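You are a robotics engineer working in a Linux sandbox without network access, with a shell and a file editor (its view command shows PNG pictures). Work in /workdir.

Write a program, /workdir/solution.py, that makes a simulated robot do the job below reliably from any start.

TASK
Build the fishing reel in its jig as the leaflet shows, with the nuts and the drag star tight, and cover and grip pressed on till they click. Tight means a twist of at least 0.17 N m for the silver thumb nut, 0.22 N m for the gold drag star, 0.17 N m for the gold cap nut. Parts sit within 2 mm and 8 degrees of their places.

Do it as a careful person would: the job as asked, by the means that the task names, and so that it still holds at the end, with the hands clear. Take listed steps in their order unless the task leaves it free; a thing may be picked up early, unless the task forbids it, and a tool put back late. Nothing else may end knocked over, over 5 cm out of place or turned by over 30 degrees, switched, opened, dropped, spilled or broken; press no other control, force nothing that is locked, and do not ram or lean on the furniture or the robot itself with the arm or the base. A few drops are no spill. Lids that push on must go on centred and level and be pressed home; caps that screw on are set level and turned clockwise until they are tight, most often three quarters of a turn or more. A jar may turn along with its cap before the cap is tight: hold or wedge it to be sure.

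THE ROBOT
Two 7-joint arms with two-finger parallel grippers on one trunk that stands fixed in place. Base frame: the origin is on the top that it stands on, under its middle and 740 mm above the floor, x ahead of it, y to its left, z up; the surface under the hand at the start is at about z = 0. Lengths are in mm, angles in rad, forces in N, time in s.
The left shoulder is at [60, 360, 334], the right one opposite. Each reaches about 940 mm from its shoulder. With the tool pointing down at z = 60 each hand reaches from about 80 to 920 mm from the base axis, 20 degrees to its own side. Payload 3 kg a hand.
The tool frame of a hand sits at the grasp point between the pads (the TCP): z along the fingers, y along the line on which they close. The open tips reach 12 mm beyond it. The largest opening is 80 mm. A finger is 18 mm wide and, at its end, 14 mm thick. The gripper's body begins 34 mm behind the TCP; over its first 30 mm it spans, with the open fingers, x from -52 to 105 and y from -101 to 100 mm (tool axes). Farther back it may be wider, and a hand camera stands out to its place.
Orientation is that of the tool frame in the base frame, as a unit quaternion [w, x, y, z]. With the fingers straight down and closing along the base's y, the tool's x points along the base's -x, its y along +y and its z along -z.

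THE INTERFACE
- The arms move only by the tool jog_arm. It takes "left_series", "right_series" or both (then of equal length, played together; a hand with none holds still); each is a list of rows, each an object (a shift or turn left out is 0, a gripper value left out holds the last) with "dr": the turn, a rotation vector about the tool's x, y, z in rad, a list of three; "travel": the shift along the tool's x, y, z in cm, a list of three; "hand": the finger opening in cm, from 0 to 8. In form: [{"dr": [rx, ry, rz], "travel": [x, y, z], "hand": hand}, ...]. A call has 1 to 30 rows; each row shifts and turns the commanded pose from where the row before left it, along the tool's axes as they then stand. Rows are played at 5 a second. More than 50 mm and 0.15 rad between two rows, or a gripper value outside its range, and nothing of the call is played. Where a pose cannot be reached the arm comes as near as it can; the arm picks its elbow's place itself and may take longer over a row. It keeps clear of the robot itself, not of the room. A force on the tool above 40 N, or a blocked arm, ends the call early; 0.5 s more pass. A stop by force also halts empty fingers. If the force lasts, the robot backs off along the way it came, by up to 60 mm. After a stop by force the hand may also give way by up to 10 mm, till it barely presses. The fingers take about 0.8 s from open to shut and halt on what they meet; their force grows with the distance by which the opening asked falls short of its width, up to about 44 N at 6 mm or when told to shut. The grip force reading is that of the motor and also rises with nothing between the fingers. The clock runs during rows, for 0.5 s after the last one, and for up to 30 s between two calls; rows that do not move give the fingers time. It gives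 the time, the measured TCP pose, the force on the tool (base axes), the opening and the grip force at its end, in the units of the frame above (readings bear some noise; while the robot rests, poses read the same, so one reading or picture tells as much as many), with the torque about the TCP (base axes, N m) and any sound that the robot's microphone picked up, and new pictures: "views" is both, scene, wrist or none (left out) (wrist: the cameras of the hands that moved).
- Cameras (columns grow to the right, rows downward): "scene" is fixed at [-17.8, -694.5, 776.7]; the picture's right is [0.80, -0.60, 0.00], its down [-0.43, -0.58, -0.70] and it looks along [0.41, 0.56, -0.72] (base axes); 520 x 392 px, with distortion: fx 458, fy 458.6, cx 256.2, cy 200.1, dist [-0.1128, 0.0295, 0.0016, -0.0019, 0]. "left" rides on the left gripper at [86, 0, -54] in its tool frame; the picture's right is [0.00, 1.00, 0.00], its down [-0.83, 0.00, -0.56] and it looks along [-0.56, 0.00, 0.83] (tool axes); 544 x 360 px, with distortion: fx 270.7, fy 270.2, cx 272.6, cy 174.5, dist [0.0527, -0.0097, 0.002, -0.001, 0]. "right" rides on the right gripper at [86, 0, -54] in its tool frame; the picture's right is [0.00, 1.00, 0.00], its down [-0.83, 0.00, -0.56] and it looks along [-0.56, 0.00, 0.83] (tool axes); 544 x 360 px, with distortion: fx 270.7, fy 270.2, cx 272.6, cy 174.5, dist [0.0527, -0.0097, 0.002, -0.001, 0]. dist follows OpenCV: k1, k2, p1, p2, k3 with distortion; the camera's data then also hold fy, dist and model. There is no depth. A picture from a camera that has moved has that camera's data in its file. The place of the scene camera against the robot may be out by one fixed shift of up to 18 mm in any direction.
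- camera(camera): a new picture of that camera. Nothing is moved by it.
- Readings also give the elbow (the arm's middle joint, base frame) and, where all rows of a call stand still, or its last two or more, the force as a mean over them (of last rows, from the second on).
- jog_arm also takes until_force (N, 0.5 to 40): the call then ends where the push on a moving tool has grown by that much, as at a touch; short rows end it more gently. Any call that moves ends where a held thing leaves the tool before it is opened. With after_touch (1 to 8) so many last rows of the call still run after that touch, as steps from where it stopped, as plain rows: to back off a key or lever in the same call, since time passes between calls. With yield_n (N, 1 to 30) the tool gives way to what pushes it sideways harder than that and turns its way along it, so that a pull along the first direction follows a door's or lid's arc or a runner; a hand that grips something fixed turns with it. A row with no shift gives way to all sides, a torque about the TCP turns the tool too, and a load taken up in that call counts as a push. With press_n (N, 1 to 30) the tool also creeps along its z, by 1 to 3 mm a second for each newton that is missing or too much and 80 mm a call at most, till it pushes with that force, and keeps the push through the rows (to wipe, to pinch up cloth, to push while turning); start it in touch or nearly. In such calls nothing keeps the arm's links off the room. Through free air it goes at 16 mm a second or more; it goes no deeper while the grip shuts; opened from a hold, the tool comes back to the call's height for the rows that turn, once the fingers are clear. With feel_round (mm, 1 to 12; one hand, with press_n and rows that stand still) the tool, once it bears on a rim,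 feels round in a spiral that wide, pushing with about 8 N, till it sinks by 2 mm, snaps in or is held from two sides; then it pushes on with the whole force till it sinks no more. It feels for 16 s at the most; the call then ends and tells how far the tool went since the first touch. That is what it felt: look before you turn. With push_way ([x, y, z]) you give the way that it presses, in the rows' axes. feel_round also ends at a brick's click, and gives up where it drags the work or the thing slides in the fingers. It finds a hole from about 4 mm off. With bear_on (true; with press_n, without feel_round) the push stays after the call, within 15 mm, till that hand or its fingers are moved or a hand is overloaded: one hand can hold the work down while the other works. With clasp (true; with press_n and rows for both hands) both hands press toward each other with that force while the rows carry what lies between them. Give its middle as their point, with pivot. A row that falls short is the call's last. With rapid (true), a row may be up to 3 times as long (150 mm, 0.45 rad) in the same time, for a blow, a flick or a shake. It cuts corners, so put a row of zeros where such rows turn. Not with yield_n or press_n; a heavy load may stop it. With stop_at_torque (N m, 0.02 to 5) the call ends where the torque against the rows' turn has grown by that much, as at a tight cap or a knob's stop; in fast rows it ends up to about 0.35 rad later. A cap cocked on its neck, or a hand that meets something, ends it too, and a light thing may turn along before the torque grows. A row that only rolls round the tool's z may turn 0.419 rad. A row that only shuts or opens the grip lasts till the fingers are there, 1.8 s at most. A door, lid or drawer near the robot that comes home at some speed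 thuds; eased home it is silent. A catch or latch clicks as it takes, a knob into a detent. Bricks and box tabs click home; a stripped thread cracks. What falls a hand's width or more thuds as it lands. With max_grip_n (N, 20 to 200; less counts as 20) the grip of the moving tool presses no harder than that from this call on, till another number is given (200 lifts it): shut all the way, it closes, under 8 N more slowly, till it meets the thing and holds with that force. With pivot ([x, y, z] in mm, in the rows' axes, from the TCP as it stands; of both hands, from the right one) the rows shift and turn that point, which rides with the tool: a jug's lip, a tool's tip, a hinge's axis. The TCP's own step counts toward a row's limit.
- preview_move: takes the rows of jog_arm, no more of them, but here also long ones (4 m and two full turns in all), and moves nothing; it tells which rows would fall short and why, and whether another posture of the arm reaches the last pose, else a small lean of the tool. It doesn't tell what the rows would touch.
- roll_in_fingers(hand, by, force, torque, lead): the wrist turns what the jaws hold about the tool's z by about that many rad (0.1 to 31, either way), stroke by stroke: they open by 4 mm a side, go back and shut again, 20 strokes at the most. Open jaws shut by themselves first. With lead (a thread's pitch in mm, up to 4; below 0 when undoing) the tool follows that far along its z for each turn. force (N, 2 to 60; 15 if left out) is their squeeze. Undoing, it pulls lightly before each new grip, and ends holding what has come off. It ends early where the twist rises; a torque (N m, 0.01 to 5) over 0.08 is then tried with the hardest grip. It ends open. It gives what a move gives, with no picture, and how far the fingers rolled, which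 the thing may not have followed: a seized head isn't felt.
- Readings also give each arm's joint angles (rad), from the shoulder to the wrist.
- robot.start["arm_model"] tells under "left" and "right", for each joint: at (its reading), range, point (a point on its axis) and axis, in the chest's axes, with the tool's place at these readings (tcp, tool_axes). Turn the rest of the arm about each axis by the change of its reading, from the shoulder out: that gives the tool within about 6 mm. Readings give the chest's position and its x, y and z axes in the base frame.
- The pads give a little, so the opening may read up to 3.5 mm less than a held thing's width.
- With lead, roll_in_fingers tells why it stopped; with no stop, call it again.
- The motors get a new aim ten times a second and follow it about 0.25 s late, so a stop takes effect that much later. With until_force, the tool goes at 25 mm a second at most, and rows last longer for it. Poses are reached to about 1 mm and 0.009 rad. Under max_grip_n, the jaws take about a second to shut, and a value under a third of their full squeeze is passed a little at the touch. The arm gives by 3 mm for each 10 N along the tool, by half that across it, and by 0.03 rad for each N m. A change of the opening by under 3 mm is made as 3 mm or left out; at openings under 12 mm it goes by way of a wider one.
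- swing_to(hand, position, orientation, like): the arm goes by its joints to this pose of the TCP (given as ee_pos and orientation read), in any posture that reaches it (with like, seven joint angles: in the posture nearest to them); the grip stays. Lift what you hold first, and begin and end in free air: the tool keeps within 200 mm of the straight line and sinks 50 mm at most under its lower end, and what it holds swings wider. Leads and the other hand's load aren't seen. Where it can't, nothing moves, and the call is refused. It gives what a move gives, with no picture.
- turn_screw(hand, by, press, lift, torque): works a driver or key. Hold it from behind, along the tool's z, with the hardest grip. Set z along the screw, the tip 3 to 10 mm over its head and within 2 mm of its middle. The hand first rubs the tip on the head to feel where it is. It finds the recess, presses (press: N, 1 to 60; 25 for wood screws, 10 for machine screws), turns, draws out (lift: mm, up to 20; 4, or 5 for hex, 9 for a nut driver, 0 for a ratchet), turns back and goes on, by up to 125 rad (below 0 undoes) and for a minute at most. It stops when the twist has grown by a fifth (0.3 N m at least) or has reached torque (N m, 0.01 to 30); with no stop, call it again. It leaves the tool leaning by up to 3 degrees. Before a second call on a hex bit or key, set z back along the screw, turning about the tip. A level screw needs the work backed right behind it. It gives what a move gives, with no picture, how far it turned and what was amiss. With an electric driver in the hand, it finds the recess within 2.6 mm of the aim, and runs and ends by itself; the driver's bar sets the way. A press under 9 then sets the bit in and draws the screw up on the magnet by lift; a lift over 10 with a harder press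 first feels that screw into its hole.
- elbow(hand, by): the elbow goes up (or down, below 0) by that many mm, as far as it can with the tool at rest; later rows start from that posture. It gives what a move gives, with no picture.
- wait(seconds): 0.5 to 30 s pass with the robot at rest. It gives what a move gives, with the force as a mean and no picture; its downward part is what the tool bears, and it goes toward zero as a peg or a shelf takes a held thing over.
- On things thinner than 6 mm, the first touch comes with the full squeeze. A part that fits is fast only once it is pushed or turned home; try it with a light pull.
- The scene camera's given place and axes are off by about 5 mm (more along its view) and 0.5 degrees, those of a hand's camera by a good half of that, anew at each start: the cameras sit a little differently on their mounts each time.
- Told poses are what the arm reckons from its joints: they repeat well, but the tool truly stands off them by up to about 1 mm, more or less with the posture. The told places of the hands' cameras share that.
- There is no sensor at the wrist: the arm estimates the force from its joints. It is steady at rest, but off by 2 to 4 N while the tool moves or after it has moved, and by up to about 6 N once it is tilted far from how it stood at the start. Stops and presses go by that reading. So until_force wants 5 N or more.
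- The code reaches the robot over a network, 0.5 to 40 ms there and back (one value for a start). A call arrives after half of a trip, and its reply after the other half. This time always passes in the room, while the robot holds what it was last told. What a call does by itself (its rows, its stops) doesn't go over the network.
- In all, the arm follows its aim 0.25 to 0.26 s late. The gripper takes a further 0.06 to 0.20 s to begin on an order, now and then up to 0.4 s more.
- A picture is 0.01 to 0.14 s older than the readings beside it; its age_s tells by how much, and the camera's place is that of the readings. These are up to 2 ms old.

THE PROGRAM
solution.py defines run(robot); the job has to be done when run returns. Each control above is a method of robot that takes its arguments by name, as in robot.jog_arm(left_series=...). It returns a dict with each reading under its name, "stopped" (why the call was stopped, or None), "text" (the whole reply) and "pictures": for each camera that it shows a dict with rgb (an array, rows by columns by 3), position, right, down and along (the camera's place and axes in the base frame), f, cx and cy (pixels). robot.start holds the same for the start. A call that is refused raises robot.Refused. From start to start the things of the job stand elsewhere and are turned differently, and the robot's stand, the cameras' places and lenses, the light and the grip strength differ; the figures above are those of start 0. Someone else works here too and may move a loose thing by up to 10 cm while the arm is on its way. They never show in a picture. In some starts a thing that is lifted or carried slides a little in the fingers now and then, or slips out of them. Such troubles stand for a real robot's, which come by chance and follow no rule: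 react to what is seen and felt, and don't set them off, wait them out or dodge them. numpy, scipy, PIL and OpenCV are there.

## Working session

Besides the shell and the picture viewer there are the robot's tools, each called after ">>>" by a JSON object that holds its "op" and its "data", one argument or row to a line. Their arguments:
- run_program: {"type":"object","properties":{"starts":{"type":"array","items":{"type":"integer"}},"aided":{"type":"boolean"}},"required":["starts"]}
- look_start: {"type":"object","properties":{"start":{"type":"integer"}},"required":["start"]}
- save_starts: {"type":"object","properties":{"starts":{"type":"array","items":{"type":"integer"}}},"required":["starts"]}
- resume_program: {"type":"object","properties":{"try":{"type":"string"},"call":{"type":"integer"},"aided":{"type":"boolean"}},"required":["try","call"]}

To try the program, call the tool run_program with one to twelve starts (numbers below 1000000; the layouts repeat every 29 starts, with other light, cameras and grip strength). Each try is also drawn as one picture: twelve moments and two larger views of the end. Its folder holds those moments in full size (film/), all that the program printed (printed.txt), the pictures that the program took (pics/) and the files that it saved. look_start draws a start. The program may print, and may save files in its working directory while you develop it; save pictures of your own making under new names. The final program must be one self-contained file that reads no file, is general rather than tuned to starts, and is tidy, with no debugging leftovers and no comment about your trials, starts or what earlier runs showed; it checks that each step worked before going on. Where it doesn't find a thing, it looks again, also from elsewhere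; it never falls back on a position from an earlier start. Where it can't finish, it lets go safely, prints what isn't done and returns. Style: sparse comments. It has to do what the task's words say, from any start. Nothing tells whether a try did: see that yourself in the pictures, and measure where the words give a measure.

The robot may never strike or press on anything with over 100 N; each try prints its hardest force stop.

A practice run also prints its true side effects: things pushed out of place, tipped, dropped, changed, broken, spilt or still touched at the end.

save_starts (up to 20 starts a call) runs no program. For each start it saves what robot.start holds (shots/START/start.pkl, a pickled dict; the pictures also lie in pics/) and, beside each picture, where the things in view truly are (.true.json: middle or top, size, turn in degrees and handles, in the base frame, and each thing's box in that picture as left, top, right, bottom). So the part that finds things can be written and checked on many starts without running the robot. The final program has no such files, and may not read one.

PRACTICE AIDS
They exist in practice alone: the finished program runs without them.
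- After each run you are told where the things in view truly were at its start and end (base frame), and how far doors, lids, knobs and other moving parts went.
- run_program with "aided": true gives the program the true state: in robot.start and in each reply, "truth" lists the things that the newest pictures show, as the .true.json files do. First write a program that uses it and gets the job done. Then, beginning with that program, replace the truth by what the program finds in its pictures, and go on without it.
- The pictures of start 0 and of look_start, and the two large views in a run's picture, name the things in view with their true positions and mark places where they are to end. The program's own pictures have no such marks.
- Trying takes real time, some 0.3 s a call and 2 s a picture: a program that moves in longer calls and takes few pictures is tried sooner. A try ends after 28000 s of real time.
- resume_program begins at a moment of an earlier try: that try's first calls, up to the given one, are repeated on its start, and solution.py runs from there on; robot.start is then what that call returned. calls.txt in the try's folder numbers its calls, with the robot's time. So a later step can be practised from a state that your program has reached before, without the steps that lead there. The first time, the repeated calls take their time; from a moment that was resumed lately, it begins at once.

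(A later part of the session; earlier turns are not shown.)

```bash
cd /workdir/dev; cat arm.py room.py
```

```text
CLUTTER, GENTLE = 110.0, 20


class Trouble(Exception):
    """A step did not go as planned."""


class Refusal(Trouble):
    """The robot turned a call down and did not move."""


class Arm:
    def __init__(self, robot, readings, hand, room):
        self.robot, self.readings, self.hand, self.room = robot, readings, hand, room
        self.side = 1 if hand == "left" else -1
        self.chain = Chain(readings["arm_model"][hand], np.array(readings["chest position"]), readings["chest axes"])
        self.aim = self.tool
        self.mount, self.white = np.eye(4), white_of(readings["pictures"][hand])
        room.trunk.append(Thing("arm base", pose(self.chain.point[0] * [1, 1, 0])))
        self.other = self.load = self.load_pose = self.load_seen = self.load_gap = self.load_down = None
        self.shut, self.clicks, self.shunned, self.daring = False, 0, [], 0
        rests = [pose([x, y * self.side, z], DOWN) for x, y, z in ((320, 360, 660), (390, 330, 380), (330, 40, 380))]
        self.rests = self.chain.solve(np.array(rests), swivel=0.0)[0]
        self.home = self.rests[0]

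    def read(self, name):
        return np.array(self.readings[f"{self.hand}_{name}"])

    @property
    def tool(self):
        return pose(self.read("ee_pos"), Rotation.from_quat(self.read("orientation"), scalar_first=True).as_matrix())

    @property
    def joints(self):
        return self.read("joint angles")

    @property
    def gap(self):
        return float(self.read("finger_gap"))

    @property
    def parked(self):
        return np.abs(self.joints - self.home).max() < 0.15

    def call(self, name, **arguments):
        try:
            reply = getattr(self.robot, name)(**arguments)
        except self.robot.Refused as refusal:
            raise Refusal(f"{name} was refused: {refusal}") from None
        self.readings.update(reply)
        self.clicks += any(sound in str(reply.get("heard")) for sound in ("snap", "click"))
        return reply

    def look(self):
        picture = self.call("camera", camera=self.hand)["pictures"][self.hand]
        view = View(picture, self.hand, self.tool, self.gap, self.mount, self.white)
        clouds = [apply(self.tool, cloud) for cloud in finger_clouds(self.gap)] + [apply(self.other.tool, BODY_CORNERS)]
        for arm, count in ((self, 13), (self.other, 19)):
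            _, balls, radii = link_balls(arm.chain, arm.joints)
            clouds += [ball + radius * OUTLOOKS[::5] for ball, radius in zip(balls[0, 1:count], radii[1:])]
        for cloud in clouds:
            view.cover(view.bare, cloud, 3)
        return view

    def path(self, goals, step, twist):
        poses = [self.aim]
        for goal in goals:
            at = poses[-1]
            shift, rot = goal[:3, 3] - at[:3, 3], rotvec(at[:3, :3].T @ goal[:3, :3])
            n = int(max(1, np.ceil(np.linalg.norm(shift) / step - 0.01), np.ceil(np.linalg.norm(rot) / twist)))
            share = np.arange(1, n + 1)[:, None] / n
            poses += list(pose(at[:3, 3] + share * shift, at[:3, :3] @ turn(share * rot)))
        return np.array(poses)

    def jog(self, *goals, step=30.0, twist=0.14, rest=0, **options):
        """Straight moves through the goals; the reply tells whether they were stopped."""
        poses = self.path(goals, step, twist)
        frames = poses @ pose(options.get("pivot", (0, 0, 0)))
        rows = [{"dr": rotvec(move[:3, :3]).tolist(), "travel": (move[:3, 3] / 10).tolist()} for move in inv(frames[:-1]) @ frames[1:]]
        rows += [{"travel": [0, 0, 0]}] * rest
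        for i in range(0, len(rows), 30):
            reply = self.call("jog_arm", **{f"{self.hand}_series": rows[i:i + 30]}, **options)
            if reply["stopped"]:
                poses = self.path(goals, 0.2, 0.003)
                poses = poses[[np.linalg.norm((poses - self.tool)[:, :3] * [60, 60, 60, 1], axis=(1, 2)).argmin()]]
                break
        self.aim = poses[-1]
        if "measured" in (reply["stopped"] or "") or "press_n" in options or np.linalg.norm((self.aim - self.tool)[:3, 3]) > 15:
            self.aim = self.tool
        self.mind_load()
        return reply

    def move(self, *goals, **options):
        reply = self.jog(*goals, **options)
        if reply["stopped"] or np.linalg.norm(self.tool[:3, 3] - goals[-1][:3, 3]) > 4:
            raise Trouble(f"the {self.hand} arm did not get through: {reply['stopped'] or 'out of reach'}")

    def grip(self, gap, force=GENTLE):
        self.call("jog_arm", **{f"{self.hand}_series": [{"hand": float(np.clip(gap, 0, 80)) / 10}]}, max_grip_n=force)
        self.shut = gap == 0

    @property
    def lost_load(self):
        return bool(self.load) and self.gap < self.load_gap - 2

    def mind_load(self):
        if self.lost_load:
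            raise Trouble(f"the {self.load.kind} slipped out")

    def link_room(self, q, beside):
        """Distance of the arm from the walls and tall things, and from where the robot would stop it for its own sake."""
        tools, balls, radii = link_balls(self.chain, q)
        moving, size, tall = balls[:, 6:], radii[6:], self.room.points([self.load])
        room = np.minimum(self.room.wall_distance(moving), moving[..., 2] - 10) - 5
        room = np.minimum(room, cKDTree(tall[tall[:, 2] > 40]).query(moving, distance_upper_bound=150)[0]) - size
        far_tool, far, far_radii = link_balls(self.other.chain, beside)
        far = np.vstack([far[0], apply(far_tool[0], np.array([[0, -65, -70], [0, 65, -70], [85, 0, -65], [0, 0, -20]]))])
        far_radii = np.r_[far_radii, 58, 58, 32, 55]
        own = [(np.linalg.norm(balls[:, 13:, None] - balls[:, None, :7], axis=3) - radii[13:, None] - radii[:7]).min(2) - 30,
               (np.linalg.norm(moving[:, :, None] - far, axis=3) - size[:, None] - far_radii).min(2) - 15,
               hand_distance(into_tools(tools, balls[:, :11]), self.gap) - radii[:11] - np.repeat([22, 0], [3, 8]),
               hand_distance(into_tools(tools, far), self.gap) - far_radii - 26]
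        return np.minimum(room.min(1), np.hstack(own).min(1) + self.daring)

    def postures(self, goals, swivels=(0.0, 0.6, -0.6, 1.2, -1.2)):
        """A posture for each tool pose, and its cost (infinite where there is none)."""
        best, cost = np.zeros((len(goals), 7)), np.full(len(goals), np.inf)
        for swivel in swivels:
            todo = np.flatnonzero(cost > 0.3 + abs(swivel) / 2)
            if not len(todo):
                break
            q, slack = self.chain.solve(goals[todo], swivel=swivel)
            room = self.link_room(q, self.other.home)
            new = abs(swivel) / 2 + 6 * np.maximum(0, 0.25 - slack) + np.maximum(0, 25 - room) / 12
            new += np.maximum(0, 300 - np.linalg.norm((goals[todo, :3, 3] - self.chain.point[0])[:, :2], axis=1)) / 50
            new += sum(8 * (np.abs(q - bad)[:, :6].max(1) < 0.3) for bad in self.shunned)
            new[(slack < 0.04) | (room < 2)] = np.inf
            better = new < cost[todo]
            best[todo[better]], cost[todo[better]] = q[better], new[better]
        return best, cost

    def tool_room(self, tools):
        """Distance of the hand and its load from the things on the bench."""
        points = self.room.points([self.load])
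        room = np.minimum(*self.room.hand_room(tools, self.gap, points))
        if self.load:
            held = from_tools(tools @ self.load_pose, self.load.shape.shell[::3])
            room = np.minimum(room, cKDTree(points).query(held, distance_upper_bound=30)[0].min(1) - 2)
            room = np.minimum(room, np.minimum(held[..., 2] - self.room.floor(held, 3), self.room.wall_distance(held)).min(1))
        return room

    def free_room(self, q, beside):
        return np.minimum(self.tool_room(self.chain.forward(q)[0]), self.link_room(q, beside) + 8)

    def waypoints(self, q, count):
        """Postures above and behind this one, and so many random ones round it."""
        tool = self.chain.forward(q)[0][0]
        out = unit((tool[:3, 3] - self.chain.point[0]) * [1, 1, 0])
        shifts = [up * Z + far * out for up, far in product((50, 130, 230), (-50, 0, 60, 140))]
        shifts += [-50 * tool[:3, 2], -130 * tool[:3, 2], *RANDOM.normal(40 * Z, 50, (count, 3))]
        found, slack = self.chain.solve(shifted(tool, np.array(shifts)), q, rounds=25)
        bent = q + (self.rests[1] - q) * RANDOM.random((count, 1)) * 0.6 + RANDOM.normal(0, 0.3, (count, 7))
        return np.vstack([found[slack > 0.03], bent[self.chain.slack(bent).min(1) > 0.1]])

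    def route(self, goal):
        """Postures between which the arm can swing clear of everything, ending with the goal."""
        for count, margin in ((0, 15), (30, 15), (60, 10)):
            nodes = np.vstack([self.joints, goal, self.rests, self.waypoints(self.joints, count), self.waypoints(goal, count)])
            room = self.free_room(nodes, self.other.joints)
            keep = (room > margin - 3) | (np.arange(len(nodes)) < 2)
            path = self.connect(nodes[keep], room[keep] - 3, margin)
            if path:
                return nodes[keep][path[1:]]
        raise Trouble(f"the {self.hand} arm has no free way")

    def connect(self, nodes, room, margin):
        """The shortest free chain of nodes from the first to the second; only close to a node may it be as tight as there."""
        tools = self.chain.forward(nodes)[0]
        lowest = from_tools(tools @ self.load_pose, self.load.shape.corners)[..., 2].min(1) if self.load else np.inf
        depth = np.clip(CLUTTER - np.minimum(tools[:, 2, 3] - 15, lowest), 0, 30)
        across = np.linalg.norm(tools[:, None, :2, 3] - tools[:, :2, 3], axis=2)
        length, checked = np.linalg.norm(nodes[:, None] - nodes, axis=2) + 0.6 + across * (depth[:, None] + depth) / 2500, set()
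        for _ in range(250):
            total, before = dijkstra(length, indices=0, return_predecessors=True)
            if np.isinf(total[1]):
                break
            path = [1]
            while path[0]:
                path.insert(0, before[path[0]])
            for a, b in set(zip(path, path[1:])) - checked:
                n = int(4 + np.linalg.norm(tools[a, :3, 3] - tools[b, :3, 3]) / 12 + np.abs(nodes[a] - nodes[b]).max() * 10)
                need = np.minimum(((np.arange(n)[:, None] * [1, -1] + [0, n - 1]) * 1.5 + room[[a, b]]).min(1), margin)
                if (self.free_room(np.linspace(nodes[a], nodes[b], n), self.other.joints) < need).any():
                    length[a, b] = length[b, a] = 0
                else:
                    checked.add((a, b))
            if checked.issuperset(zip(path, path[1:])):
                return path
        return None

    def travel(self, q, tool=None):
        """Swing to the posture; one that cannot be got to is shunned from then on."""
        self.shunned.append(q)
        if not any(self.follow(self.route(q), tool) for _ in range(4)):
            raise Trouble(f"the {self.hand} arm does not keep to its way")
        self.shunned.pop()

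    def follow(self, nodes, tool):
        """Go through the postures in short swings; False if the robot bends the arm otherwise on the way."""
        stops = [self.joints]
        for node in nodes:
            stops += list(np.linspace(stops[-1], node, int(np.abs(node - stops[-1])[:6].max() / 0.9) + 2)[1:])
        for last, stop in zip(stops, stops[1:]):
            if np.abs(np.subtract(*link_balls(self.chain, [self.joints, last])[1])).max() > 40:
                return False
            way = self.chain.forward(np.linspace(self.joints, stop, 6)[1:])[0]
            if tool is not None and stop is stops[-1]:
                way[-1] = tool
            try:
                self.swing(way[-1], stop)
            except Refusal:
                self.move(*way)
        return True

    def swing(self, goal, q):
        reply = self.call("swing_to", hand=self.hand, position=goal[:3, 3].tolist(), like=q.tolist(),
                          orientation=Rotation.from_matrix(goal[:3, :3]).as_quat(scalar_first=True).tolist())
        self.aim = self.tool if reply["stopped"] else goal
        if reply["stopped"]:
            raise Trouble(f"the {self.hand} arm was stopped: {reply['stopped']}")
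        self.mind_load()

    def park(self):
        if not self.parked:
            self.travel(self.home)
def within(points, cloud, margin):
    """Those of the points that lie in the box round the cloud."""
    for axis in (2, 1, 0):
        points = points[(points[:, axis] > cloud[..., axis].min() - margin) & (points[:, axis] < cloud[..., axis].max() + margin)]
    return points


class Thing:
    def __init__(self, kind, place, score=0.0):
        self.kind, self.shape, self.pose, self.score = kind, shape_of(kind), place, score

    @property
    def middle(self):
        return apply(self.pose, self.shape.middle)

    @property
    def points(self):
        return apply(self.pose, self.shape.shell)

    def touches(self, other):
        return (np.linalg.norm(self.middle - other.middle) < self.shape.radius + other.shape.radius + 3
                and cKDTree(other.points).query(self.points[::2], distance_upper_bound=3.5)[0].min() < 3.5)

    def meets(self, other):
        """Whether a good part of either body lies within the other's outline."""
        return any((apply(inv(b.pose) @ a.pose, a.shape.skin[::5]) @ b.shape.facets[:, :3].T + b.shape.facets[:, 3] < 3)
                   .all(1).mean() > 0.3 for a, b in ((self, other), (other, self)) if np.linalg.norm(a.middle - b.middle) < 90)


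class Assembly:
    """Things that sit on each other, as one shape for the fit of edges."""

    def __init__(self, things, place):
        self.members, self.outlooks = [(thing.shape, inv(place) @ thing.pose) for thing in things], []
        self.point = np.vstack([apply(own, shape.point) for shape, own in self.members])
        self.tangent = np.vstack([shape.tangent @ own[:3, :3].T for shape, own in self.members])
        self.length, self.middle = np.hstack([shape.length for shape, _ in self.members]), np.zeros(3)

    def seen_edges(self, eye):
        for earlier, index in self.outlooks:
            if np.linalg.norm(eye - earlier) < 20:
                return index, None
        starts = np.cumsum([0] + [len(shape.point) for shape, _ in self.members])
        index = np.hstack([start + shape.seen_edges(apply(inv(own), eye))[0] for start, (shape, own) in zip(starts, self.members)])
        for start, end, (shape, own) in zip(starts, starts[1:], self.members):
            points = self.point[index] + 1.5 * unit(eye - self.point[index])
            index = index[(index >= start) & (index < end) | ~shape.hides(apply(inv(own), points), apply(inv(own), eye))]
        self.outlooks.append((eye, index))
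        return index, None


class Room:
    """What is known to stand on the bench."""

    def __init__(self):
        self.jig = self.leaflet = None
        self.trunk, self.boards, self.parts, self.built = [Thing("post", pose()), Thing("pole", pose())], [], [], []
        self.mat, self.voids = np.array([[0.0, -500], [630, 590]]), []

    def things(self, without=()):
        return [t for t in (self.jig, self.leaflet, *self.trunk, *self.boards, *self.parts, *self.built)
                if t and t not in without]

    def remove(self, thing):
        for group in (self.parts, self.built):
            group[:] = [t for t in group if t is not thing]

    def seats(self, kind):
        board, spots = SEATS.get(kind, (0, []))
        return apply(self.boards[board].pose, np.reshape(spots, (-1, 3)))

    def floor(self, points, margin=0.0):
        """Height of the flat top under each point."""
        height = np.zeros(points.shape[:-1])
        for slab in filter(None, (*self.boards, self.jig)):
            (dx, dy, top), local = slab.shape.clouds[0].max(0), np.abs(apply(inv(slab.pose), points))
            height = np.maximum(height, top * ((local[..., 0] < dx + margin) & (local[..., 1] < dy + margin)))
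        return height

    def plain_floor(self, thing, same):
        """The height on which a thing must rest squarely, if it has nothing to lean on."""
        for seat in self.seats(thing.kind):
            if np.linalg.norm(thing.middle - thing.shape.middle - seat) < 3.5:
                return None if any(thing.touches(t) for t in self.parts if t is not same) else seat[2]
        heights = np.r_[self.floor(thing.points, 2), self.floor(thing.points, -2)]
        if np.ptp(heights) == 0 and not any(thing.touches(t) for t in self.things([same])):
            return heights[0]

    def wall_distance(self, points):
        return np.minimum(self.mat[1, 0] - points[..., 0], self.mat[1, 1] - points[..., 1])

    def on_bench(self, points):
        return ((points[..., :2] > self.mat[0]) & (points[..., :2] < self.mat[1])).all(-1)

    def points(self, without=()):
        return np.vstack([thing.points for thing in self.things(without)])

    def hand_room(self, tools, gap, points, cap=20.0):
        """For each tool pose: the hand's distance from things and walls, and its height over the flat tops."""
        room, over = np.full((2, len(tools)), cap)
        for boxes, corners, spare in ((BODY_BOXES, BODY_CORNERS, 1), (FINGER_BOXES, np.vstack(finger_clouds(gap)), 0)):
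            corners = from_tools(tools, corners)
            over = np.minimum(over, (corners[..., 2] - self.floor(corners, 2)).min(1) - spare)
            room = np.minimum(room, self.wall_distance(corners).min(1) - 5)
            around = within(points, corners, cap)
            for i in range(0, len(tools) if len(around) else 0, 16):
                near = within(around, corners[i:i + 16], cap)
                if len(near):
                    near = into_tools(tools[i:i + 16], near[::2] if spare and len(near) > 600 else near)
                    if not spare:
                        near[..., 1] = np.abs(near[..., 1]) - gap / 2
                    room[i:i + 16] = np.minimum(room[i:i + 16], box_distance(near, boxes).min(1) - spare)
        return room, over
```

```bash
cd /workdir/dev; cat find.py match.py scout.py devlib.py devrun.py
```

```text
FLAT = np.array([1, 1, 0, 0, 0, 0.01])


def total(shape, places, views):
    return tally(shape, places, views)[0]


def find_fixture(kind, xs, ys, yaws, views, stance=np.eye(4)):
    shape, grid = shape_of(kind), lattice(xs, ys, deg(yaws)).reshape(-1, 3)
    places = pose(grid * [1, 1, 0]) @ spin(grid[:, 2]) @ stance
    place, _ = climb(lambda p: total(shape, p, views), places, np.zeros(3), 10 * FLAT, 14)
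    return Thing(kind, refine(shape, place, views, 8 * FLAT, (8, 8, 6, 6, 4, 3, 2, 1.5), 0.7))


def find_mat(views, centre):
    """The corners of the mat: walls stand at its far and left sides."""
    reach, corners = np.arange(0, 900, 3), np.zeros((2, 2))
    for corner, axis, sign, across in ((1, 0, 1, 450), (1, 1, 1, 150), (0, 1, -1, 150)):
        cells = lattice(sign * reach, np.arange(-across, across, 10), [0])[:, :, 0][..., [axis, 1 - axis, 2]] + centre
        other = sum(view.evidence[view.cells(view.project(cells))][..., 2 * OTHER + 1] * 1.0 * view.shows(cells) for view in views)
        corners[corner, axis] = centre[axis] + sign * reach[np.cumsum(other.sum(1)).argmin()]
    return corners


def quality(thing, views):
    """How well the pictures bear the thing out, and in how many of them it shows."""
    evidence, most, shown = tally(thing.shape, thing.pose[None], views)[:, 0]
    return evidence / max(most, 1), shown


def convincing(part, views):
    faint = part.kind == "black washer" or part.kind == "pillar" and abs(part.pose[2, 2]) > 0.8
    fit, shown = quality(part, views)
    return fit > (0.15 if faint else 0.4) and shown > 0.4


def vanished(part, views):
    """Whether the pictures fail to bear the part out and show the bare bench in its place."""
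    cells = [(view, view.cells(view.project(apply(part.pose, part.shape.skin)))) for view in views]
    other = np.hstack([view.evidence[at][view.free[at] > 0, 2 * OTHER + 1] for view, at in cells] + [0])
    return quality(part, views)[0] < 0.1 and other.mean() < (60 if part.shape.radius > 15 else 0)


def sharpness(shape, place, views):
    """How closely the model's edges lie on those of the pictures."""
    terms = [edge_terms(shape, place, view, 1.5) for view in views]
    return sum(t[2].sum() for t in terms) / max(sum(t[4].sum() for t in terms), 1)


def likeness(kind, place, views):
    return sharpness(shape_of(kind), place, views) + 0.5 * quality(Thing(kind, place), views)[0]


def turned_to_holes(place, views, centre, angles):
    """The head plate turned about a point of its own, so that its holes lie on those in the pictures."""
    rings = np.vstack([np.c_[circle(r, *at), np.full(20, 10)] for at in LONG_RODS + SHORT_RODS for r in (1.3, 4.4)])
    places, worth = place @ pose([*centre, 0]) @ spin(deg(angles)) @ inv(pose([*centre, 0])), np.zeros(len(angles))
    for view in views:
        cells = view.cells(view.project(from_tools(places, rings).reshape(-1, 4, 2, 20, 3)))
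        step = np.linalg.norm(np.median(np.diff(view.tone[cells], axis=2)[:, :, 0], 2), axis=2) * view.free[cells].all((2, 3))
        worth += (step / (step + 0.5)).sum(1)
    return places[worth.argmax()] if worth.max() > np.median(worth) + 1 else place


def calibrate(jig, views):
    """Fit the jig and the place of one hand's camera to each other."""
    mount, fits = views[0].mount, []

    def for_mounts(mounts):
        return sum(match(jig.shape, view.frame @ inv(view.told @ mounts) @ place, view)[0] for view in views)

    for quarter in range(4):
        place, mount[:] = jig.pose @ spin(quarter * np.pi / 2), np.eye(4)
        for size in (1, 0.5):
            place = climb(lambda p: total(jig.shape, p, views), place[None], np.zeros(3), 3 * size * FLAT, 6)[0]
            mount[:] = climb(for_mounts, mount[None].copy(), np.zeros(3), size * np.array([2, 2, 3, 0.004, 0.004, 0.004]), 6)[0]
        place = refine(jig.shape, place, views, 3 * FLAT, (4, 3, 3, 2, 2, 1.5, 1.5, 1.5), 0.3, (3, 3, 5, 0.01, 0.01, 0.01))
        fits.append((sharpness(jig.shape, place, views), place, mount.copy()))
    fit, jig.pose, mount[:] = max(fits, key=lambda f: f[0])
    return fit


def guesses(shape, usual, views, room, count):
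    """Random resting places that put a point of the body on a pixel of its material."""
    downs = shape.rests[RANDOM.integers(len(shape.rests), size=count)]
    downs[:count // 2] = usual
    stood = unit(np.cross(downs, -Z) + 1e-6 * X) * np.arccos(-downs[:, 2:])
    leans = RANDOM.normal(size=(count, 3)) * [0.25, 0.25, 0] * RANDOM.integers(2, size=(count, 1))
    rots = turn(leans) @ turn(RANDOM.uniform(0, 7, (count, 1)) * Z) @ turn(stood)
    picks = RANDOM.integers(len(shape.skin), size=(count, 24))
    picks = picks[np.arange(count), np.minimum(shape.skin_normal[picks] @ rots[:, 2, :, None], 0.6).argmax(1)[:, 0]]
    spots, lowest = (rots @ shape.skin[picks, :, None])[..., 0], (rots[:, 2] @ shape.corners.T).min(1)
    places = []
    for material in np.unique(shape.skin_material):
        found = [np.argwhere((view.evidence[..., 2 * material] > 20) & (view.free > 0)) for view in views]
        owner, pixels = np.repeat(np.arange(len(views)), [len(f) for f in found]), np.vstack(found)[:, ::-1]
        ours = np.flatnonzero(shape.skin_material[picks] == material)
        drawn = RANDOM.integers(max(len(pixels), 1), size=len(ours))
        for k in np.unique(owner[drawn] if len(pixels) else []):
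            which, eye, rays = ours[owner[drawn] == k], views[k].eye, views[k].rays(pixels[drawn[owner[drawn] == k]])
            height = points = spots[which, 2] - lowest[which]
            for _ in range(2):
                points = eye + rays * ((height - eye[2]) / np.minimum(rays[:, 2], -0.1))[:, None]
                height = spots[which, 2] - lowest[which] + room.floor(points) + RANDOM.exponential(2, len(which))
            places.append(pose(points - spots[which], rots[which])[room.on_bench(points)])
    return np.vstack(places + [np.zeros((0, 4, 4))])


def merit(kind, places, views, room):
    """The pictures' evidence for each place, less a share where the body would float, sink or lean."""
    shape = shape_of(kind)
    corners = from_tools(places, shape.corners[::max(1, len(shape.corners) // 30)])
    gap = (corners[..., 2] - room.floor(corners, -3)).min(1)
    lean = np.arccos(np.clip((-places[:, 2, :3] @ np.vstack([shape.rests, -Z]).T).max(1), -1, 1))
    doubt = 0.03 * np.maximum(-gap - 1, 0) + 0.01 * np.maximum(gap - 1, 0) + lean * shape.high[2] / 250
    doubt += 0.02 * np.minimum(tilt_of(places), 1.5) + ~room.on_bench(corners).all(1)
    evidence, most, shown = tally(shape, places, views)
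    return (evidence - doubt * most) / (shown + 0.7)


def settle(part, views, room, slack=0.4):
    """Fit a loose part's edges; one that has nothing to lean on, or all but rests on a face, is set square."""
    shape = part.shape
    part.pose = refine(shape, part.pose, views, (2, 2, 2, 0.15, 0.15, 0.15), slack=slack)
    down = max(np.vstack([shape.rests, -Z]), key=lambda d: -part.pose[2, :3] @ d)
    square = Thing(part.kind, pose(part.middle, align(part.pose[:3, :3] @ down, -Z)) @ pose(-part.middle) @ part.pose)
    floor = room.plain_floor(square, part)
    lean = np.arccos(np.clip(-part.pose[2, :3] @ down, -1, 1))
    if np.abs(down).max() > 0.999 and lean < (0.05 if floor is None else 0.3):
        if floor is not None:
            square.pose[2, 3] += floor - apply(square.pose, shape.corners)[:, 2].min()
        part.pose = refine(shape, square.pose, views, (1, 1, 1 if floor is None else 0.2, 0, 0, 0.1), (3, 2, 1.5, 1.5), slack)
    if part.kind == "head plate":
        part.pose = turned_to_holes(part.pose, views, (0, 0), np.arange(-180, 180))
    part.score = merit(part.kind, part.pose[None], views, room)[0] * (0.3 + sharpness(shape, part.pose, views))
    return part


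def seated(kind, views, room, near):
    """Parts that stand on their pegs on the boards: there is no doubt what they are."""
    found = []
    for seat in room.seats(kind):
        part = Thing(kind, pose(seat))
        if near is None or np.linalg.norm(part.middle - near) < 30:
            part.pose = climb(lambda p: total(part.shape, p, views), part.pose[None], np.zeros(3), 1.5 * FLAT, 5)[0]
            if quality(part, views)[0] > 0.1:
                found.append(settle(part, views, room))
                part.score += 1000
    return found


def candidates(kind, views, room, number, near):
    shape, found = shape_of(kind), seated(kind, views, room, near)
    places = guesses(shape, usual_down(kind), views, room, 4000)
    middles = from_tools(places, shape.middle[None])[:, 0]
    scores = merit(kind, places, views, room)
    if near is not None:
        scores[np.linalg.norm(middles - near, axis=1) > 15 + shape.radius / 2] = -np.inf
    for void in room.voids if near is None else ():
        scores[np.linalg.norm(middles - void, axis=1) < 20] = -np.inf
    for _ in range(number):
        if not (scores > 0).any():
            break
        close = np.linalg.norm(middles - middles[scores.argmax()], axis=1) < max(16, 0.7 * shape.radius)
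        own = [view for view in views if view.frames(middles[scores.argmax()], shape.radius)]
        spread, fits = np.repeat([2 + shape.radius / 12, 0.25], 3), []
        for group in (close & (tilt_of(places) < 0.8), close & (tilt_of(places) >= 0.8)):
            if group.any():
                fits.append(climb(lambda p: merit(kind, p, own, room), places[group], shape.middle, spread, 12))
        found += [settle(Thing(kind, place), own, room) for place, score in fits if score > 0.7 * max(f[1] for f in fits)]
        scores[close] = -np.inf
    return [part for part in found if not any(part.meets(t) for t in (room.leaflet, *room.trunk, *room.parts))
            and convincing(part, views)]


def find_parts(kinds, views, room, near=None):
    """The likeliest place for each of these parts, among what the pictures show and nothing known explains."""
    for view in views:
        view.screen(room.things())
        outside = np.ones_like(view.free)
        view.cover(outside, lattice(*(room.mat + [[0, 10], [-12, -12]]).T, [0]).reshape(-1, 3), 0)
        view.free[outside > 0] = 0
    found = [thing for kind in set(kinds) for thing in candidates(kind, views, room, 2 if kind in LARGE else 6, near)]
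    found, sites = sorted(found, key=lambda t: -t.score), []
    table = np.zeros((len(kinds), len(found) + len(kinds)))
    picks = {}
    for thing in found:
        site = next((i for i, other in enumerate(sites) if thing.meets(other)), len(sites))
        sites += [thing] * (site == len(sites))
        for row in np.flatnonzero(np.array(kinds) == thing.kind):
            if thing.score > table[row, site]:
                table[row, site], picks[row, site] = thing.score, thing
    return [picks[pair] for pair in zip(*linear_sum_assignment(-table)) if pair in picks]
RANDOM = np.random.default_rng(1)


def match(shape, places, view):
    """For each place: the evidence that the picture gives, the most it could give, and how much is in free view."""
    local, n = (inv(view.frame) @ places).astype(np.float32), shape.detail
    rot, shift = local[:, :3, :3], local[:, None, :3, 3]
    eyes = -(shift @ rot)[:, 0] - shape.middle
    outlooks, which = np.unique((eyes @ OUTLOOKS.T).argmax(1), return_inverse=True)
    rows = np.array([shape.sketch(o) for o in outlooks])[which]
    points = rows[..., :3] @ rot.mT + shift
    tip, way = points[:, n:], rows[:, n:, 3:6] @ rot.mT
    way = way[..., :2] * tip[..., 2:] - tip[..., :2] * way[..., 2:]
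    slant = np.round(np.arctan2(way[..., 0], -way[..., 1]) * (8 / np.pi)).astype(int) % 8
    aside = (rows[:, :n, 3:6] @ places[:, 2, :3, None].astype(np.float32))[..., 0] < 0.55
    layer = np.hstack([2 * rows[:, :n, 6].astype(int) + aside, 12 + slant])
    row, column = view.cells(view.pixels(points))
    weight = rows[..., 7] * view.free[row, column]
    best = np.where(layer == 2 * SILVER + 1, 0.3, 1)
    return (weight * view.evidence[row, column, layer]).sum(1) / 100, (weight * best).sum(1), weight.sum(1) / rows[..., 7].sum(1)


def tally(shape, places, views):
    total, middles = np.zeros((3, len(places))), from_tools(places, shape.middle[None])[:, 0]
    for view in views:
        near, batch = np.flatnonzero(view.frames(middles, shape.radius)), 50000 // shape.detail
        for i in range(0, len(near), batch):
            total[:, near[i:i + batch]] += match(shape, places[near[i:i + batch]], view)
    return total


def gain(shape, places, views):
    evidence, _, shown = tally(shape, places, views)
    return evidence / (shown + 0.7)


def jolted(places, centre, spread, count):
    """Random neighbours of each place, turned about its own centre."""
    places = np.repeat(places, count, 0)
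    noise = RANDOM.normal(size=(len(places), 6)) * spread * RANDOM.uniform(0.2, 1.3, (len(places), 1))
    centres = places[:, :3, :3] @ centre + places[:, :3, 3]
    places[:, :3, :3] = turn(noise[:, 3:]) @ places[:, :3, :3]
    places[:, :3, 3] = centres + noise[:, :3] - places[:, :3, :3] @ centre
    return places


def climb(score, places, centre, spread, rounds=9, keep=8):
    """The best place that a narrowing random search finds near the given ones, and its score."""
    scores = score(places)
    for scale in np.geomspace(1, 0.12, rounds):
        best = np.argsort(-scores)[:keep]
        fresh = jolted(places[best], centre, scale * np.array(spread), 100 // len(best))
        places, scores = np.vstack([places[best], fresh]), np.r_[scores[best], score(fresh)]
    return places[scores.argmax()], scores.max()


def edge_terms(shape, place, view, reach):
    """The model's edge points in view, their offsets to the picture's edges, weights, and pixels per mm of shift."""
    index = shape.seen_edges(apply(inv(place), view.eye))[0]
    index = index[view.shows(apply(place, shape.point[index]))]
    points = apply(place, shape.point[index])
    if not len(index):
        return points, np.zeros(0), np.zeros(0), points, np.zeros(0)
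    pixels = view.project(points)
    slopes = np.stack([view.project(points + 0.01 * axis) - pixels for axis in (X, Y, Z)], 1) / 0.01
    along = (shape.tangent[index] @ place[:3, :3].T)[:, None] @ slopes
    normals = unit(along[:, 0])[:, ::-1] * [1, -1]
    offsets, strength = view.edge_offsets(pixels, normals, reach)
    span = np.minimum(shape.length[index] * np.linalg.norm(along[:, 0], axis=1) / 2, 1)
    weights = span * strength / (strength + 0.12) / (1 + (offsets / (0.25 * reach + 0.1)) ** 2)
    return points, offsets, weights, (slopes @ normals[..., None])[..., 0], span


def refine(shape, place, views, spread, reaches=(4, 3, 2, 1.5, 1.5), slack=0.3, mount_spread=None, axes=None):
    """Fit the model's edges to the pictures; each picture may be off by the slack, and the camera's mount may move."""
    slack, spread = np.broadcast_to(slack, len(views)), np.array(spread, float)
    free = np.r_[spread, np.zeros(6) if mount_spread is None else mount_spread, np.repeat(slack, 3)]
    stiffness, moved = 1 / np.maximum(free, 1e-6) ** 2, np.zeros(len(free))
    for reach in reaches:
        normal, pull = np.diag(stiffness), -stiffness * moved
        frame = pose(apply(place, shape.middle)) if axes is None else axes
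        for k, view in enumerate(views):
            own = slice(12 + 3 * k, 15 + 3 * k)
            points, offsets, weights, slope, _ = edge_terms(shape, shifted(place, moved[own]), view, reach)
            jac = np.zeros((len(points), len(free)))
            jac[:, own] = slope
            jac[:, :3], jac[:, 3:6] = (v @ frame[:3, :3] for v in (slope, np.cross(points - frame[:3, 3], slope)))
            jac[:, 6:9], jac[:, 9:12] = (-v @ view.frame[:3, :3] for v in (slope, np.cross(points - view.eye, slope)))
            normal += jac.T @ (jac * weights[:, None])
            pull += jac.T @ (weights * offsets)
        step = np.linalg.solve(normal, pull)
        moved += step
        place = frame @ pose(step[:3], turn(step[3:6])) @ inv(frame) @ place
        if mount_spread is not None:
            views[0].mount[:] = views[0].mount @ pose(step[6:9], turn(step[9:12]))
    return place
class Scout:
    """Chooses where the hand cameras look from."""

    def __init__(self, arms, room):
        self.arms, self.room = arms, room

    def sees(self, arm, q, tools, points, screens):
        """For each tool pose, which points its camera has in free view."""
        eyes = from_tools(tools, CAMERA[None])
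        p = into_tools(tools, points) - CAMERA
        depth = p @ CAMERA_AXIS
        down = p @ np.cross(CAMERA_AXIS, Y)
        seen = (np.abs(p[..., 1]) < 0.9 * depth) & (down > -0.58 * depth) & (down < 0.24 * depth)
        _, own, radii = link_balls(arm.chain, q)
        far = link_balls(arm.other.chain, arm.other.home)[1][0]
        ways = unit(points - eyes)
        for ball, radius in [*zip(own[:, :11].swapaxes(0, 1), radii), *zip(far[:6], radii)]:
            to_ball = ball.reshape(-1, 1, 3) - eyes
            along = np.clip((to_ball * ways).sum(2), 0, np.linalg.norm(points - eyes, axis=2))
            seen &= np.linalg.norm(to_ball - along[..., None] * ways, axis=2) > radius
        for thing in screens:
            back = inv(thing.pose)
            for row, eye in zip(seen, eyes):
                row[row] = ~thing.shape.hides(apply(back, points[row]), apply(back, eye[0]))
        return seen

    def stances(self, arm, tools, swivels):
        """Those of the tool poses that the arm can take, with postures and costs."""
        q, cost = arm.postures(tools, swivels)
        ok = np.isfinite(cost)
        if ok.any():
            ok[ok] = arm.free_room(q[ok], arm.other.home) > 12
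        return tools[ok], q[ok], cost[ok], ok

    def bench_cells(self):
        cells = np.array(list(product(range(35, 630, 30), range(-570, 700, 30), [10.0])))
        keep = (self.room.wall_distance(cells) > 10) & (np.linalg.norm(cells[:, :2], axis=1) > 65)
        for arm in self.arms:
            keep &= np.linalg.norm((cells - arm.chain.point[0])[:, :2], axis=1) > 105
        beside = apply(inv(self.room.leaflet.pose), cells)
        return cells[keep & self.room.on_bench(cells) & ((beside[:, 0] < -5) | (np.abs(beside[:, 2]) > 215))]

    def survey(self, times=2, offset=0.0):
        """Pictures that show each spot of the bench so many times."""
        cells, options, seen = self.bench_cells(), [], []
        for arm in self.arms:
            targets = product(np.arange(120, 560, 85) + offset, arm.side * (np.arange(-40, 560, 85) + offset), [0])
            tools = np.vstack([view_poses(t, [310], [3, 22], range(0, 360, 45)) for t in np.array(list(targets))])
            tools, q, cost, _ = self.stances(arm, tools, (0.0,))
            ways = from_tools(tools, CAMERA[None]) - cells
            clear = self.sees(arm, q, tools, cells, [self.room.leaflet, *self.room.trunk])
            seen.append(clear & (np.linalg.norm(ways, axis=2) < 430))
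            options += zip([arm] * len(q), tools, q, cost)
        seen, costs = np.vstack(seen), np.array([o[3] for o in options])
        eyes = np.array([apply(o[1], CAMERA) for o in options])
        wanted, chosen = np.full(len(cells), times), []
        while True:
            gain = seen @ np.maximum(wanted, 0) ** 0.5 / (1 + costs / 3)
            best = gain.argmax()
            if gain[best] < 1.5:
                break
            chosen.append(options[best])
            wanted -= seen[best]
            seen[np.linalg.norm(eyes - eyes[best], axis=1) < 70] &= ~seen[best]
        views = []
        while chosen:
            arm, tool, q, _ = chosen.pop(int(np.argmin([np.linalg.norm(o[2] - o[0].joints) + 9 * o[0].side for o in chosen])))
            views += self.look_from(arm, tool, q)
        return views

    def look_from(self, arm, tool, q):
        try:
            arm.other.park()
            arm.travel(q, tool)
        except Trouble:
            return []
        return [arm.look()]

    def look_at(self, target, distance=150, earlier=(), slope=15, arms=None, without=()):
        """A close picture of the target, from another side than the earlier ones."""
        target, options = np.array(target, float), []
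        distances, slopes = distance + np.array([0, 40, 90, 170]), np.clip(slope + np.array([0, -14, 14]), 0, 55)
        tools = view_poses(target, distances, slopes, range(0, 360, 30))
        price = np.array([0.7 * i + 0.3 * (j > 0) for i, j, _ in product(range(4), range(3), range(12))])
        ways = unit(from_tools(tools, CAMERA[None])[:, 0] - target)
        for view in earlier:
            price += 6 * np.maximum(0, deg(45) - np.arccos(np.clip(ways @ unit(view.eye - target), -1, 1)))
        rim = target + np.vstack([12 * np.eye(3), -12 * np.eye(3)[:2]])
        screens = [t for t in self.room.things(without) if np.linalg.norm(t.middle - target) < 120 + t.shape.radius]
        for arm in arms or self.arms:
            free, q, cost, ok = self.stances(arm, tools, (0.0, 0.7, -0.7))
            if len(q):
                hidden = 1 - self.sees(arm, q, free, rim, screens).mean(1)
                cost += price[ok] + 6 * hidden + 0.15 * np.linalg.norm(q - arm.joints, axis=1)
                options += [(c + 0.4 * (not arm.other.parked), arm, t, p) for c, t, p in zip(cost, free, q)]
        for _, arm, tool, q in sorted(options, key=lambda o: o[0])[:4]:
            for view in self.look_from(arm, tool, q):
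                return [view]
        return []
import pickle, time, traceback, glob, os, sys
np.set_printoptions(suppress=True, precision=2, legacy='1.25', linewidth=200)
NAMES={'brass spool bush':'bush','green braid spool':'spool','reel foot':'foot','frame pillar':'pillar','reel head plate':'head plate','steel pinion':'pinion','brass main gear':'gear','black drag washer':'black washer','steel drag washer':'steel washer','flanged drag sleeve':'sleeve','crank arm':'crank','silver thumb nut':'nut','black gear cover':'cover','gold drag star':'star','gold cap nut':'cap','black crank grip':'grip','reel tail plate':'tail plate'}
DEV=dict(n=0,step=0,shots=[],t0=time.time(),calls=0,time=0)
def _fmt(a):
    if isinstance(a,(float,np.floating)): return f'{a:.2f}'
    if isinstance(a,(list,tuple)): return '('+' '.join(map(_fmt,a))+')'
    if isinstance(a,np.ndarray): return _fmt(a.tolist())
    return str(a)
def log(*a): open('log.txt','a').write(f"[{DEV['calls']}] "+' '.join(map(_fmt,a))+'\n')
def truth(kind,jig): return [(t['centre']-jig[:3,3],t['size']) for t in DEV['last'].get('truth') or [] if NAMES.get(t['name'])==kind and np.linalg.norm((t['centre']-jig[:3,3])[:2])<70]
def heard(reply): return {k:v for k,v in reply.items() if not k.startswith(('left','right','chest','stopped','time_s','text','pictures','truth'))} or ''
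def yaws(kind,arm): return [(t['centre'],t['yaw'],t['tilt']) for t in DEV.get('truth') or [] if NAMES.get(t['name'])==kind and np.linalg.norm((t['centre']-arm.tool[:3,3]))<60]
_call=Arm.call
def _c(self,name,**kw):
    try: r=_call(self,name,**kw)
    except Trouble as e:
        open('trace.txt','a').write(f"  refused {self.hand} {name} {_fmt(kw.get('position',''))} like {_fmt(kw.get('like',''))} from {_fmt(self.joints)} {e}\n"); raise
    DEV['calls']+=1; DEV['last']=r; DEV['truth']=r.get('truth') or DEV.get('truth')
    if name!='camera':
        o={k:(len(v) if k.endswith('series') else _fmt(v)) for k,v in kw.items() if k not in('hand','orientation')}
        open('trace.txt','a').write(f"{DEV['calls']} {r.get('time_s')} {self.hand} {name} {o} -> {_fmt(self.tool[:3,3])} q {_fmt(self.joints)} F {_fmt(self.read('contact_force'))} gap {self.gap} {heard(r)} {(r['stopped'] or '')[:110]}\n")
    if r.get('stopped') and ('limit' in r['stopped'] or 'block' in r['stopped']): log('!! FORCE',DEV['calls'],self.hand,name,r['stopped'][:120])
    return r
Arm.call=_c
_look=Arm.look
def _rec(self):
    v=_look(self); p=dict(DEV['last']['pictures'][self.hand]); v.raw=p['rgb']; v.n=DEV['n']; DEV['n']+=1
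    DEV['shots'].append(dict(p,n=v.n,hand=self.hand,tool=v.tool,gap=v.gap,mount=self.mount.copy(),white=self.white,bare=np.packbits(v.bare),truth=DEV['last'].get('truth'),notes=[],load=self.load and (self.load.kind,self.load_pose))); v.rec=DEV['shots'][-1]
    return v
Arm.look=_rec
def note(view,tag,things): view.rec['notes'].append((tag,[(t.kind,t.pose.copy()) for t in things]))
def flush():
    if DEV['shots']: pickle.dump(DEV['shots'],open(f"shots_{DEV['step']:02d}_{DEV['shots'][0]['n']:03d}.pkl",'wb')); DEV['shots']=[]
def off_truth(thing,tool=None):
    k={'frame':'head plate'}.get(thing.kind,thing.kind); T=[t for t in DEV.get('truth') or [] if NAMES.get(t['name'])==k]
    if not T: return '-'
    t=min(T,key=lambda t:np.linalg.norm(t['centre']-thing.middle)); d=t['centre']-thing.middle
    return '<'+' '.join(f'{x:.1f}' for x in (d if tool is None else d@tool[:3,:3]))+f" y{t['yaw']} t{t['tilt']}>"
def peek(arm,kind,do):
    if not do or not DEV.get('truth'): return ''
    arm.call('camera',camera=arm.hand); return yaws(kind,arm)
def checkpoint(bench):
    import resource
    bench.arms[0].call('wait',seconds=0.5)
    rd=bench.arms[0].readings; room=bench.room; T=lambda ts:[(t.kind,t.pose) for t in ts]
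    st=dict(step=DEV['step'],calls=DEV['calls'],n=DEV['n'],rd={k:v for k,v in rd.items() if k!='pictures'},jig=room.jig.pose,leaflet=room.leaflet.pose,boards=T(room.boards),parts=T(room.parts),built=T(room.built),mat=room.mat,missing=bench.missing,
            arms=[(a.mount,a.white,a.aim) for a in bench.arms],tag='step')
    pickle.dump(st,open(f"state_{DEV['calls']:04d}.pkl",'wb')); log('== STEP',DEV['step'],STEPS[min(DEV['step'],18)].kind,'t',rd['time_s'],'real',time.time()-DEV['t0'],'cpu',time.process_time(),'MB',resource.getrusage(0).ru_maxrss//1000)
def bench_of(robot,st,start={}):
    class R:
        Refused=getattr(robot,'Refused',Exception)
        def __getattr__(s,k): return getattr(robot,k)
    R.start=dict({**st['rd'],**start},pictures={h:dict(rgb=np.full((360,544,3),99,np.uint8)) for h in('left','right')})
    bench=make_bench(R()); room=bench.room; U=lambda ts:[Thing(k,p) for k,p,*_ in ts]
    room.jig,room.leaflet,room.boards,room.parts,room.built,room.mat=Thing('jig',st['jig']),Thing('leaflet',st['leaflet']),U(st['boards']),U(st['parts']),U(st['built']),st['mat']; bench.missing=st['missing']
    if not any(t.kind=='tail plate' for t in room.built): room.built=[Thing('tail plate',st['jig'])]+[Thing('frame',t.pose) if t.kind=='head plate' else t for t in room.built]
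    for a,(m,w,aim,*_) in zip(bench.arms,st['arms']): a.mount,a.white,a.aim=m,w,aim
    return bench
def restore(robot):
    here=os.path.basename(os.getcwd()); pat='*start'+here.split('start')[1] if 'start' in here else '*'
    S=[pickle.load(open(f,'rb')) for f in sorted(glob.glob(f'/workdir/runs/{pat}/state_*.pkl'),key=os.path.getmtime)[::-1][:1500]]
    st=min(S,key=lambda s:abs(s['rd']['time_s']-robot.start['time_s'])/50+sum(np.abs(np.array(s['rd'][k])-robot.start[k]).sum() for k in ('left_joint angles','right_joint angles') if k in robot.start))
    DEV.update(step=st['step'],calls=st['calls'],n=st['n']); log('resumed',st['step'],st['calls'],st['rd']['time_s'],robot.start.get('time_s'),os.getcwd())
    return bench_of(robot,st,{k:v for k,v in robot.start.items() if k!='pictures'})
LAST=19
def run(robot):
    bench=None
    try:
        if robot.start.get('time_s',1)>0: bench=restore(robot)
        else:
            bench=make_bench(robot); bench.learn(); flush()
            log('mat',bench.room.mat,'jig',bench.room.jig.pose[:2,3],'missing',bench.missing,os.getcwd())
        while DEV['step']<LAST:
            checkpoint(bench); Fitting(STEPS[DEV['step']],bench).complete(); flush(); DEV['step']+=1
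        checkpoint(bench)
    except Exception: log(traceback.format_exc())
    flush(); print('end at step',DEV['step'])
    for a in bench.arms: retire(a)
    log('END',DEV['step'],time.time()-DEV['t0'])
```

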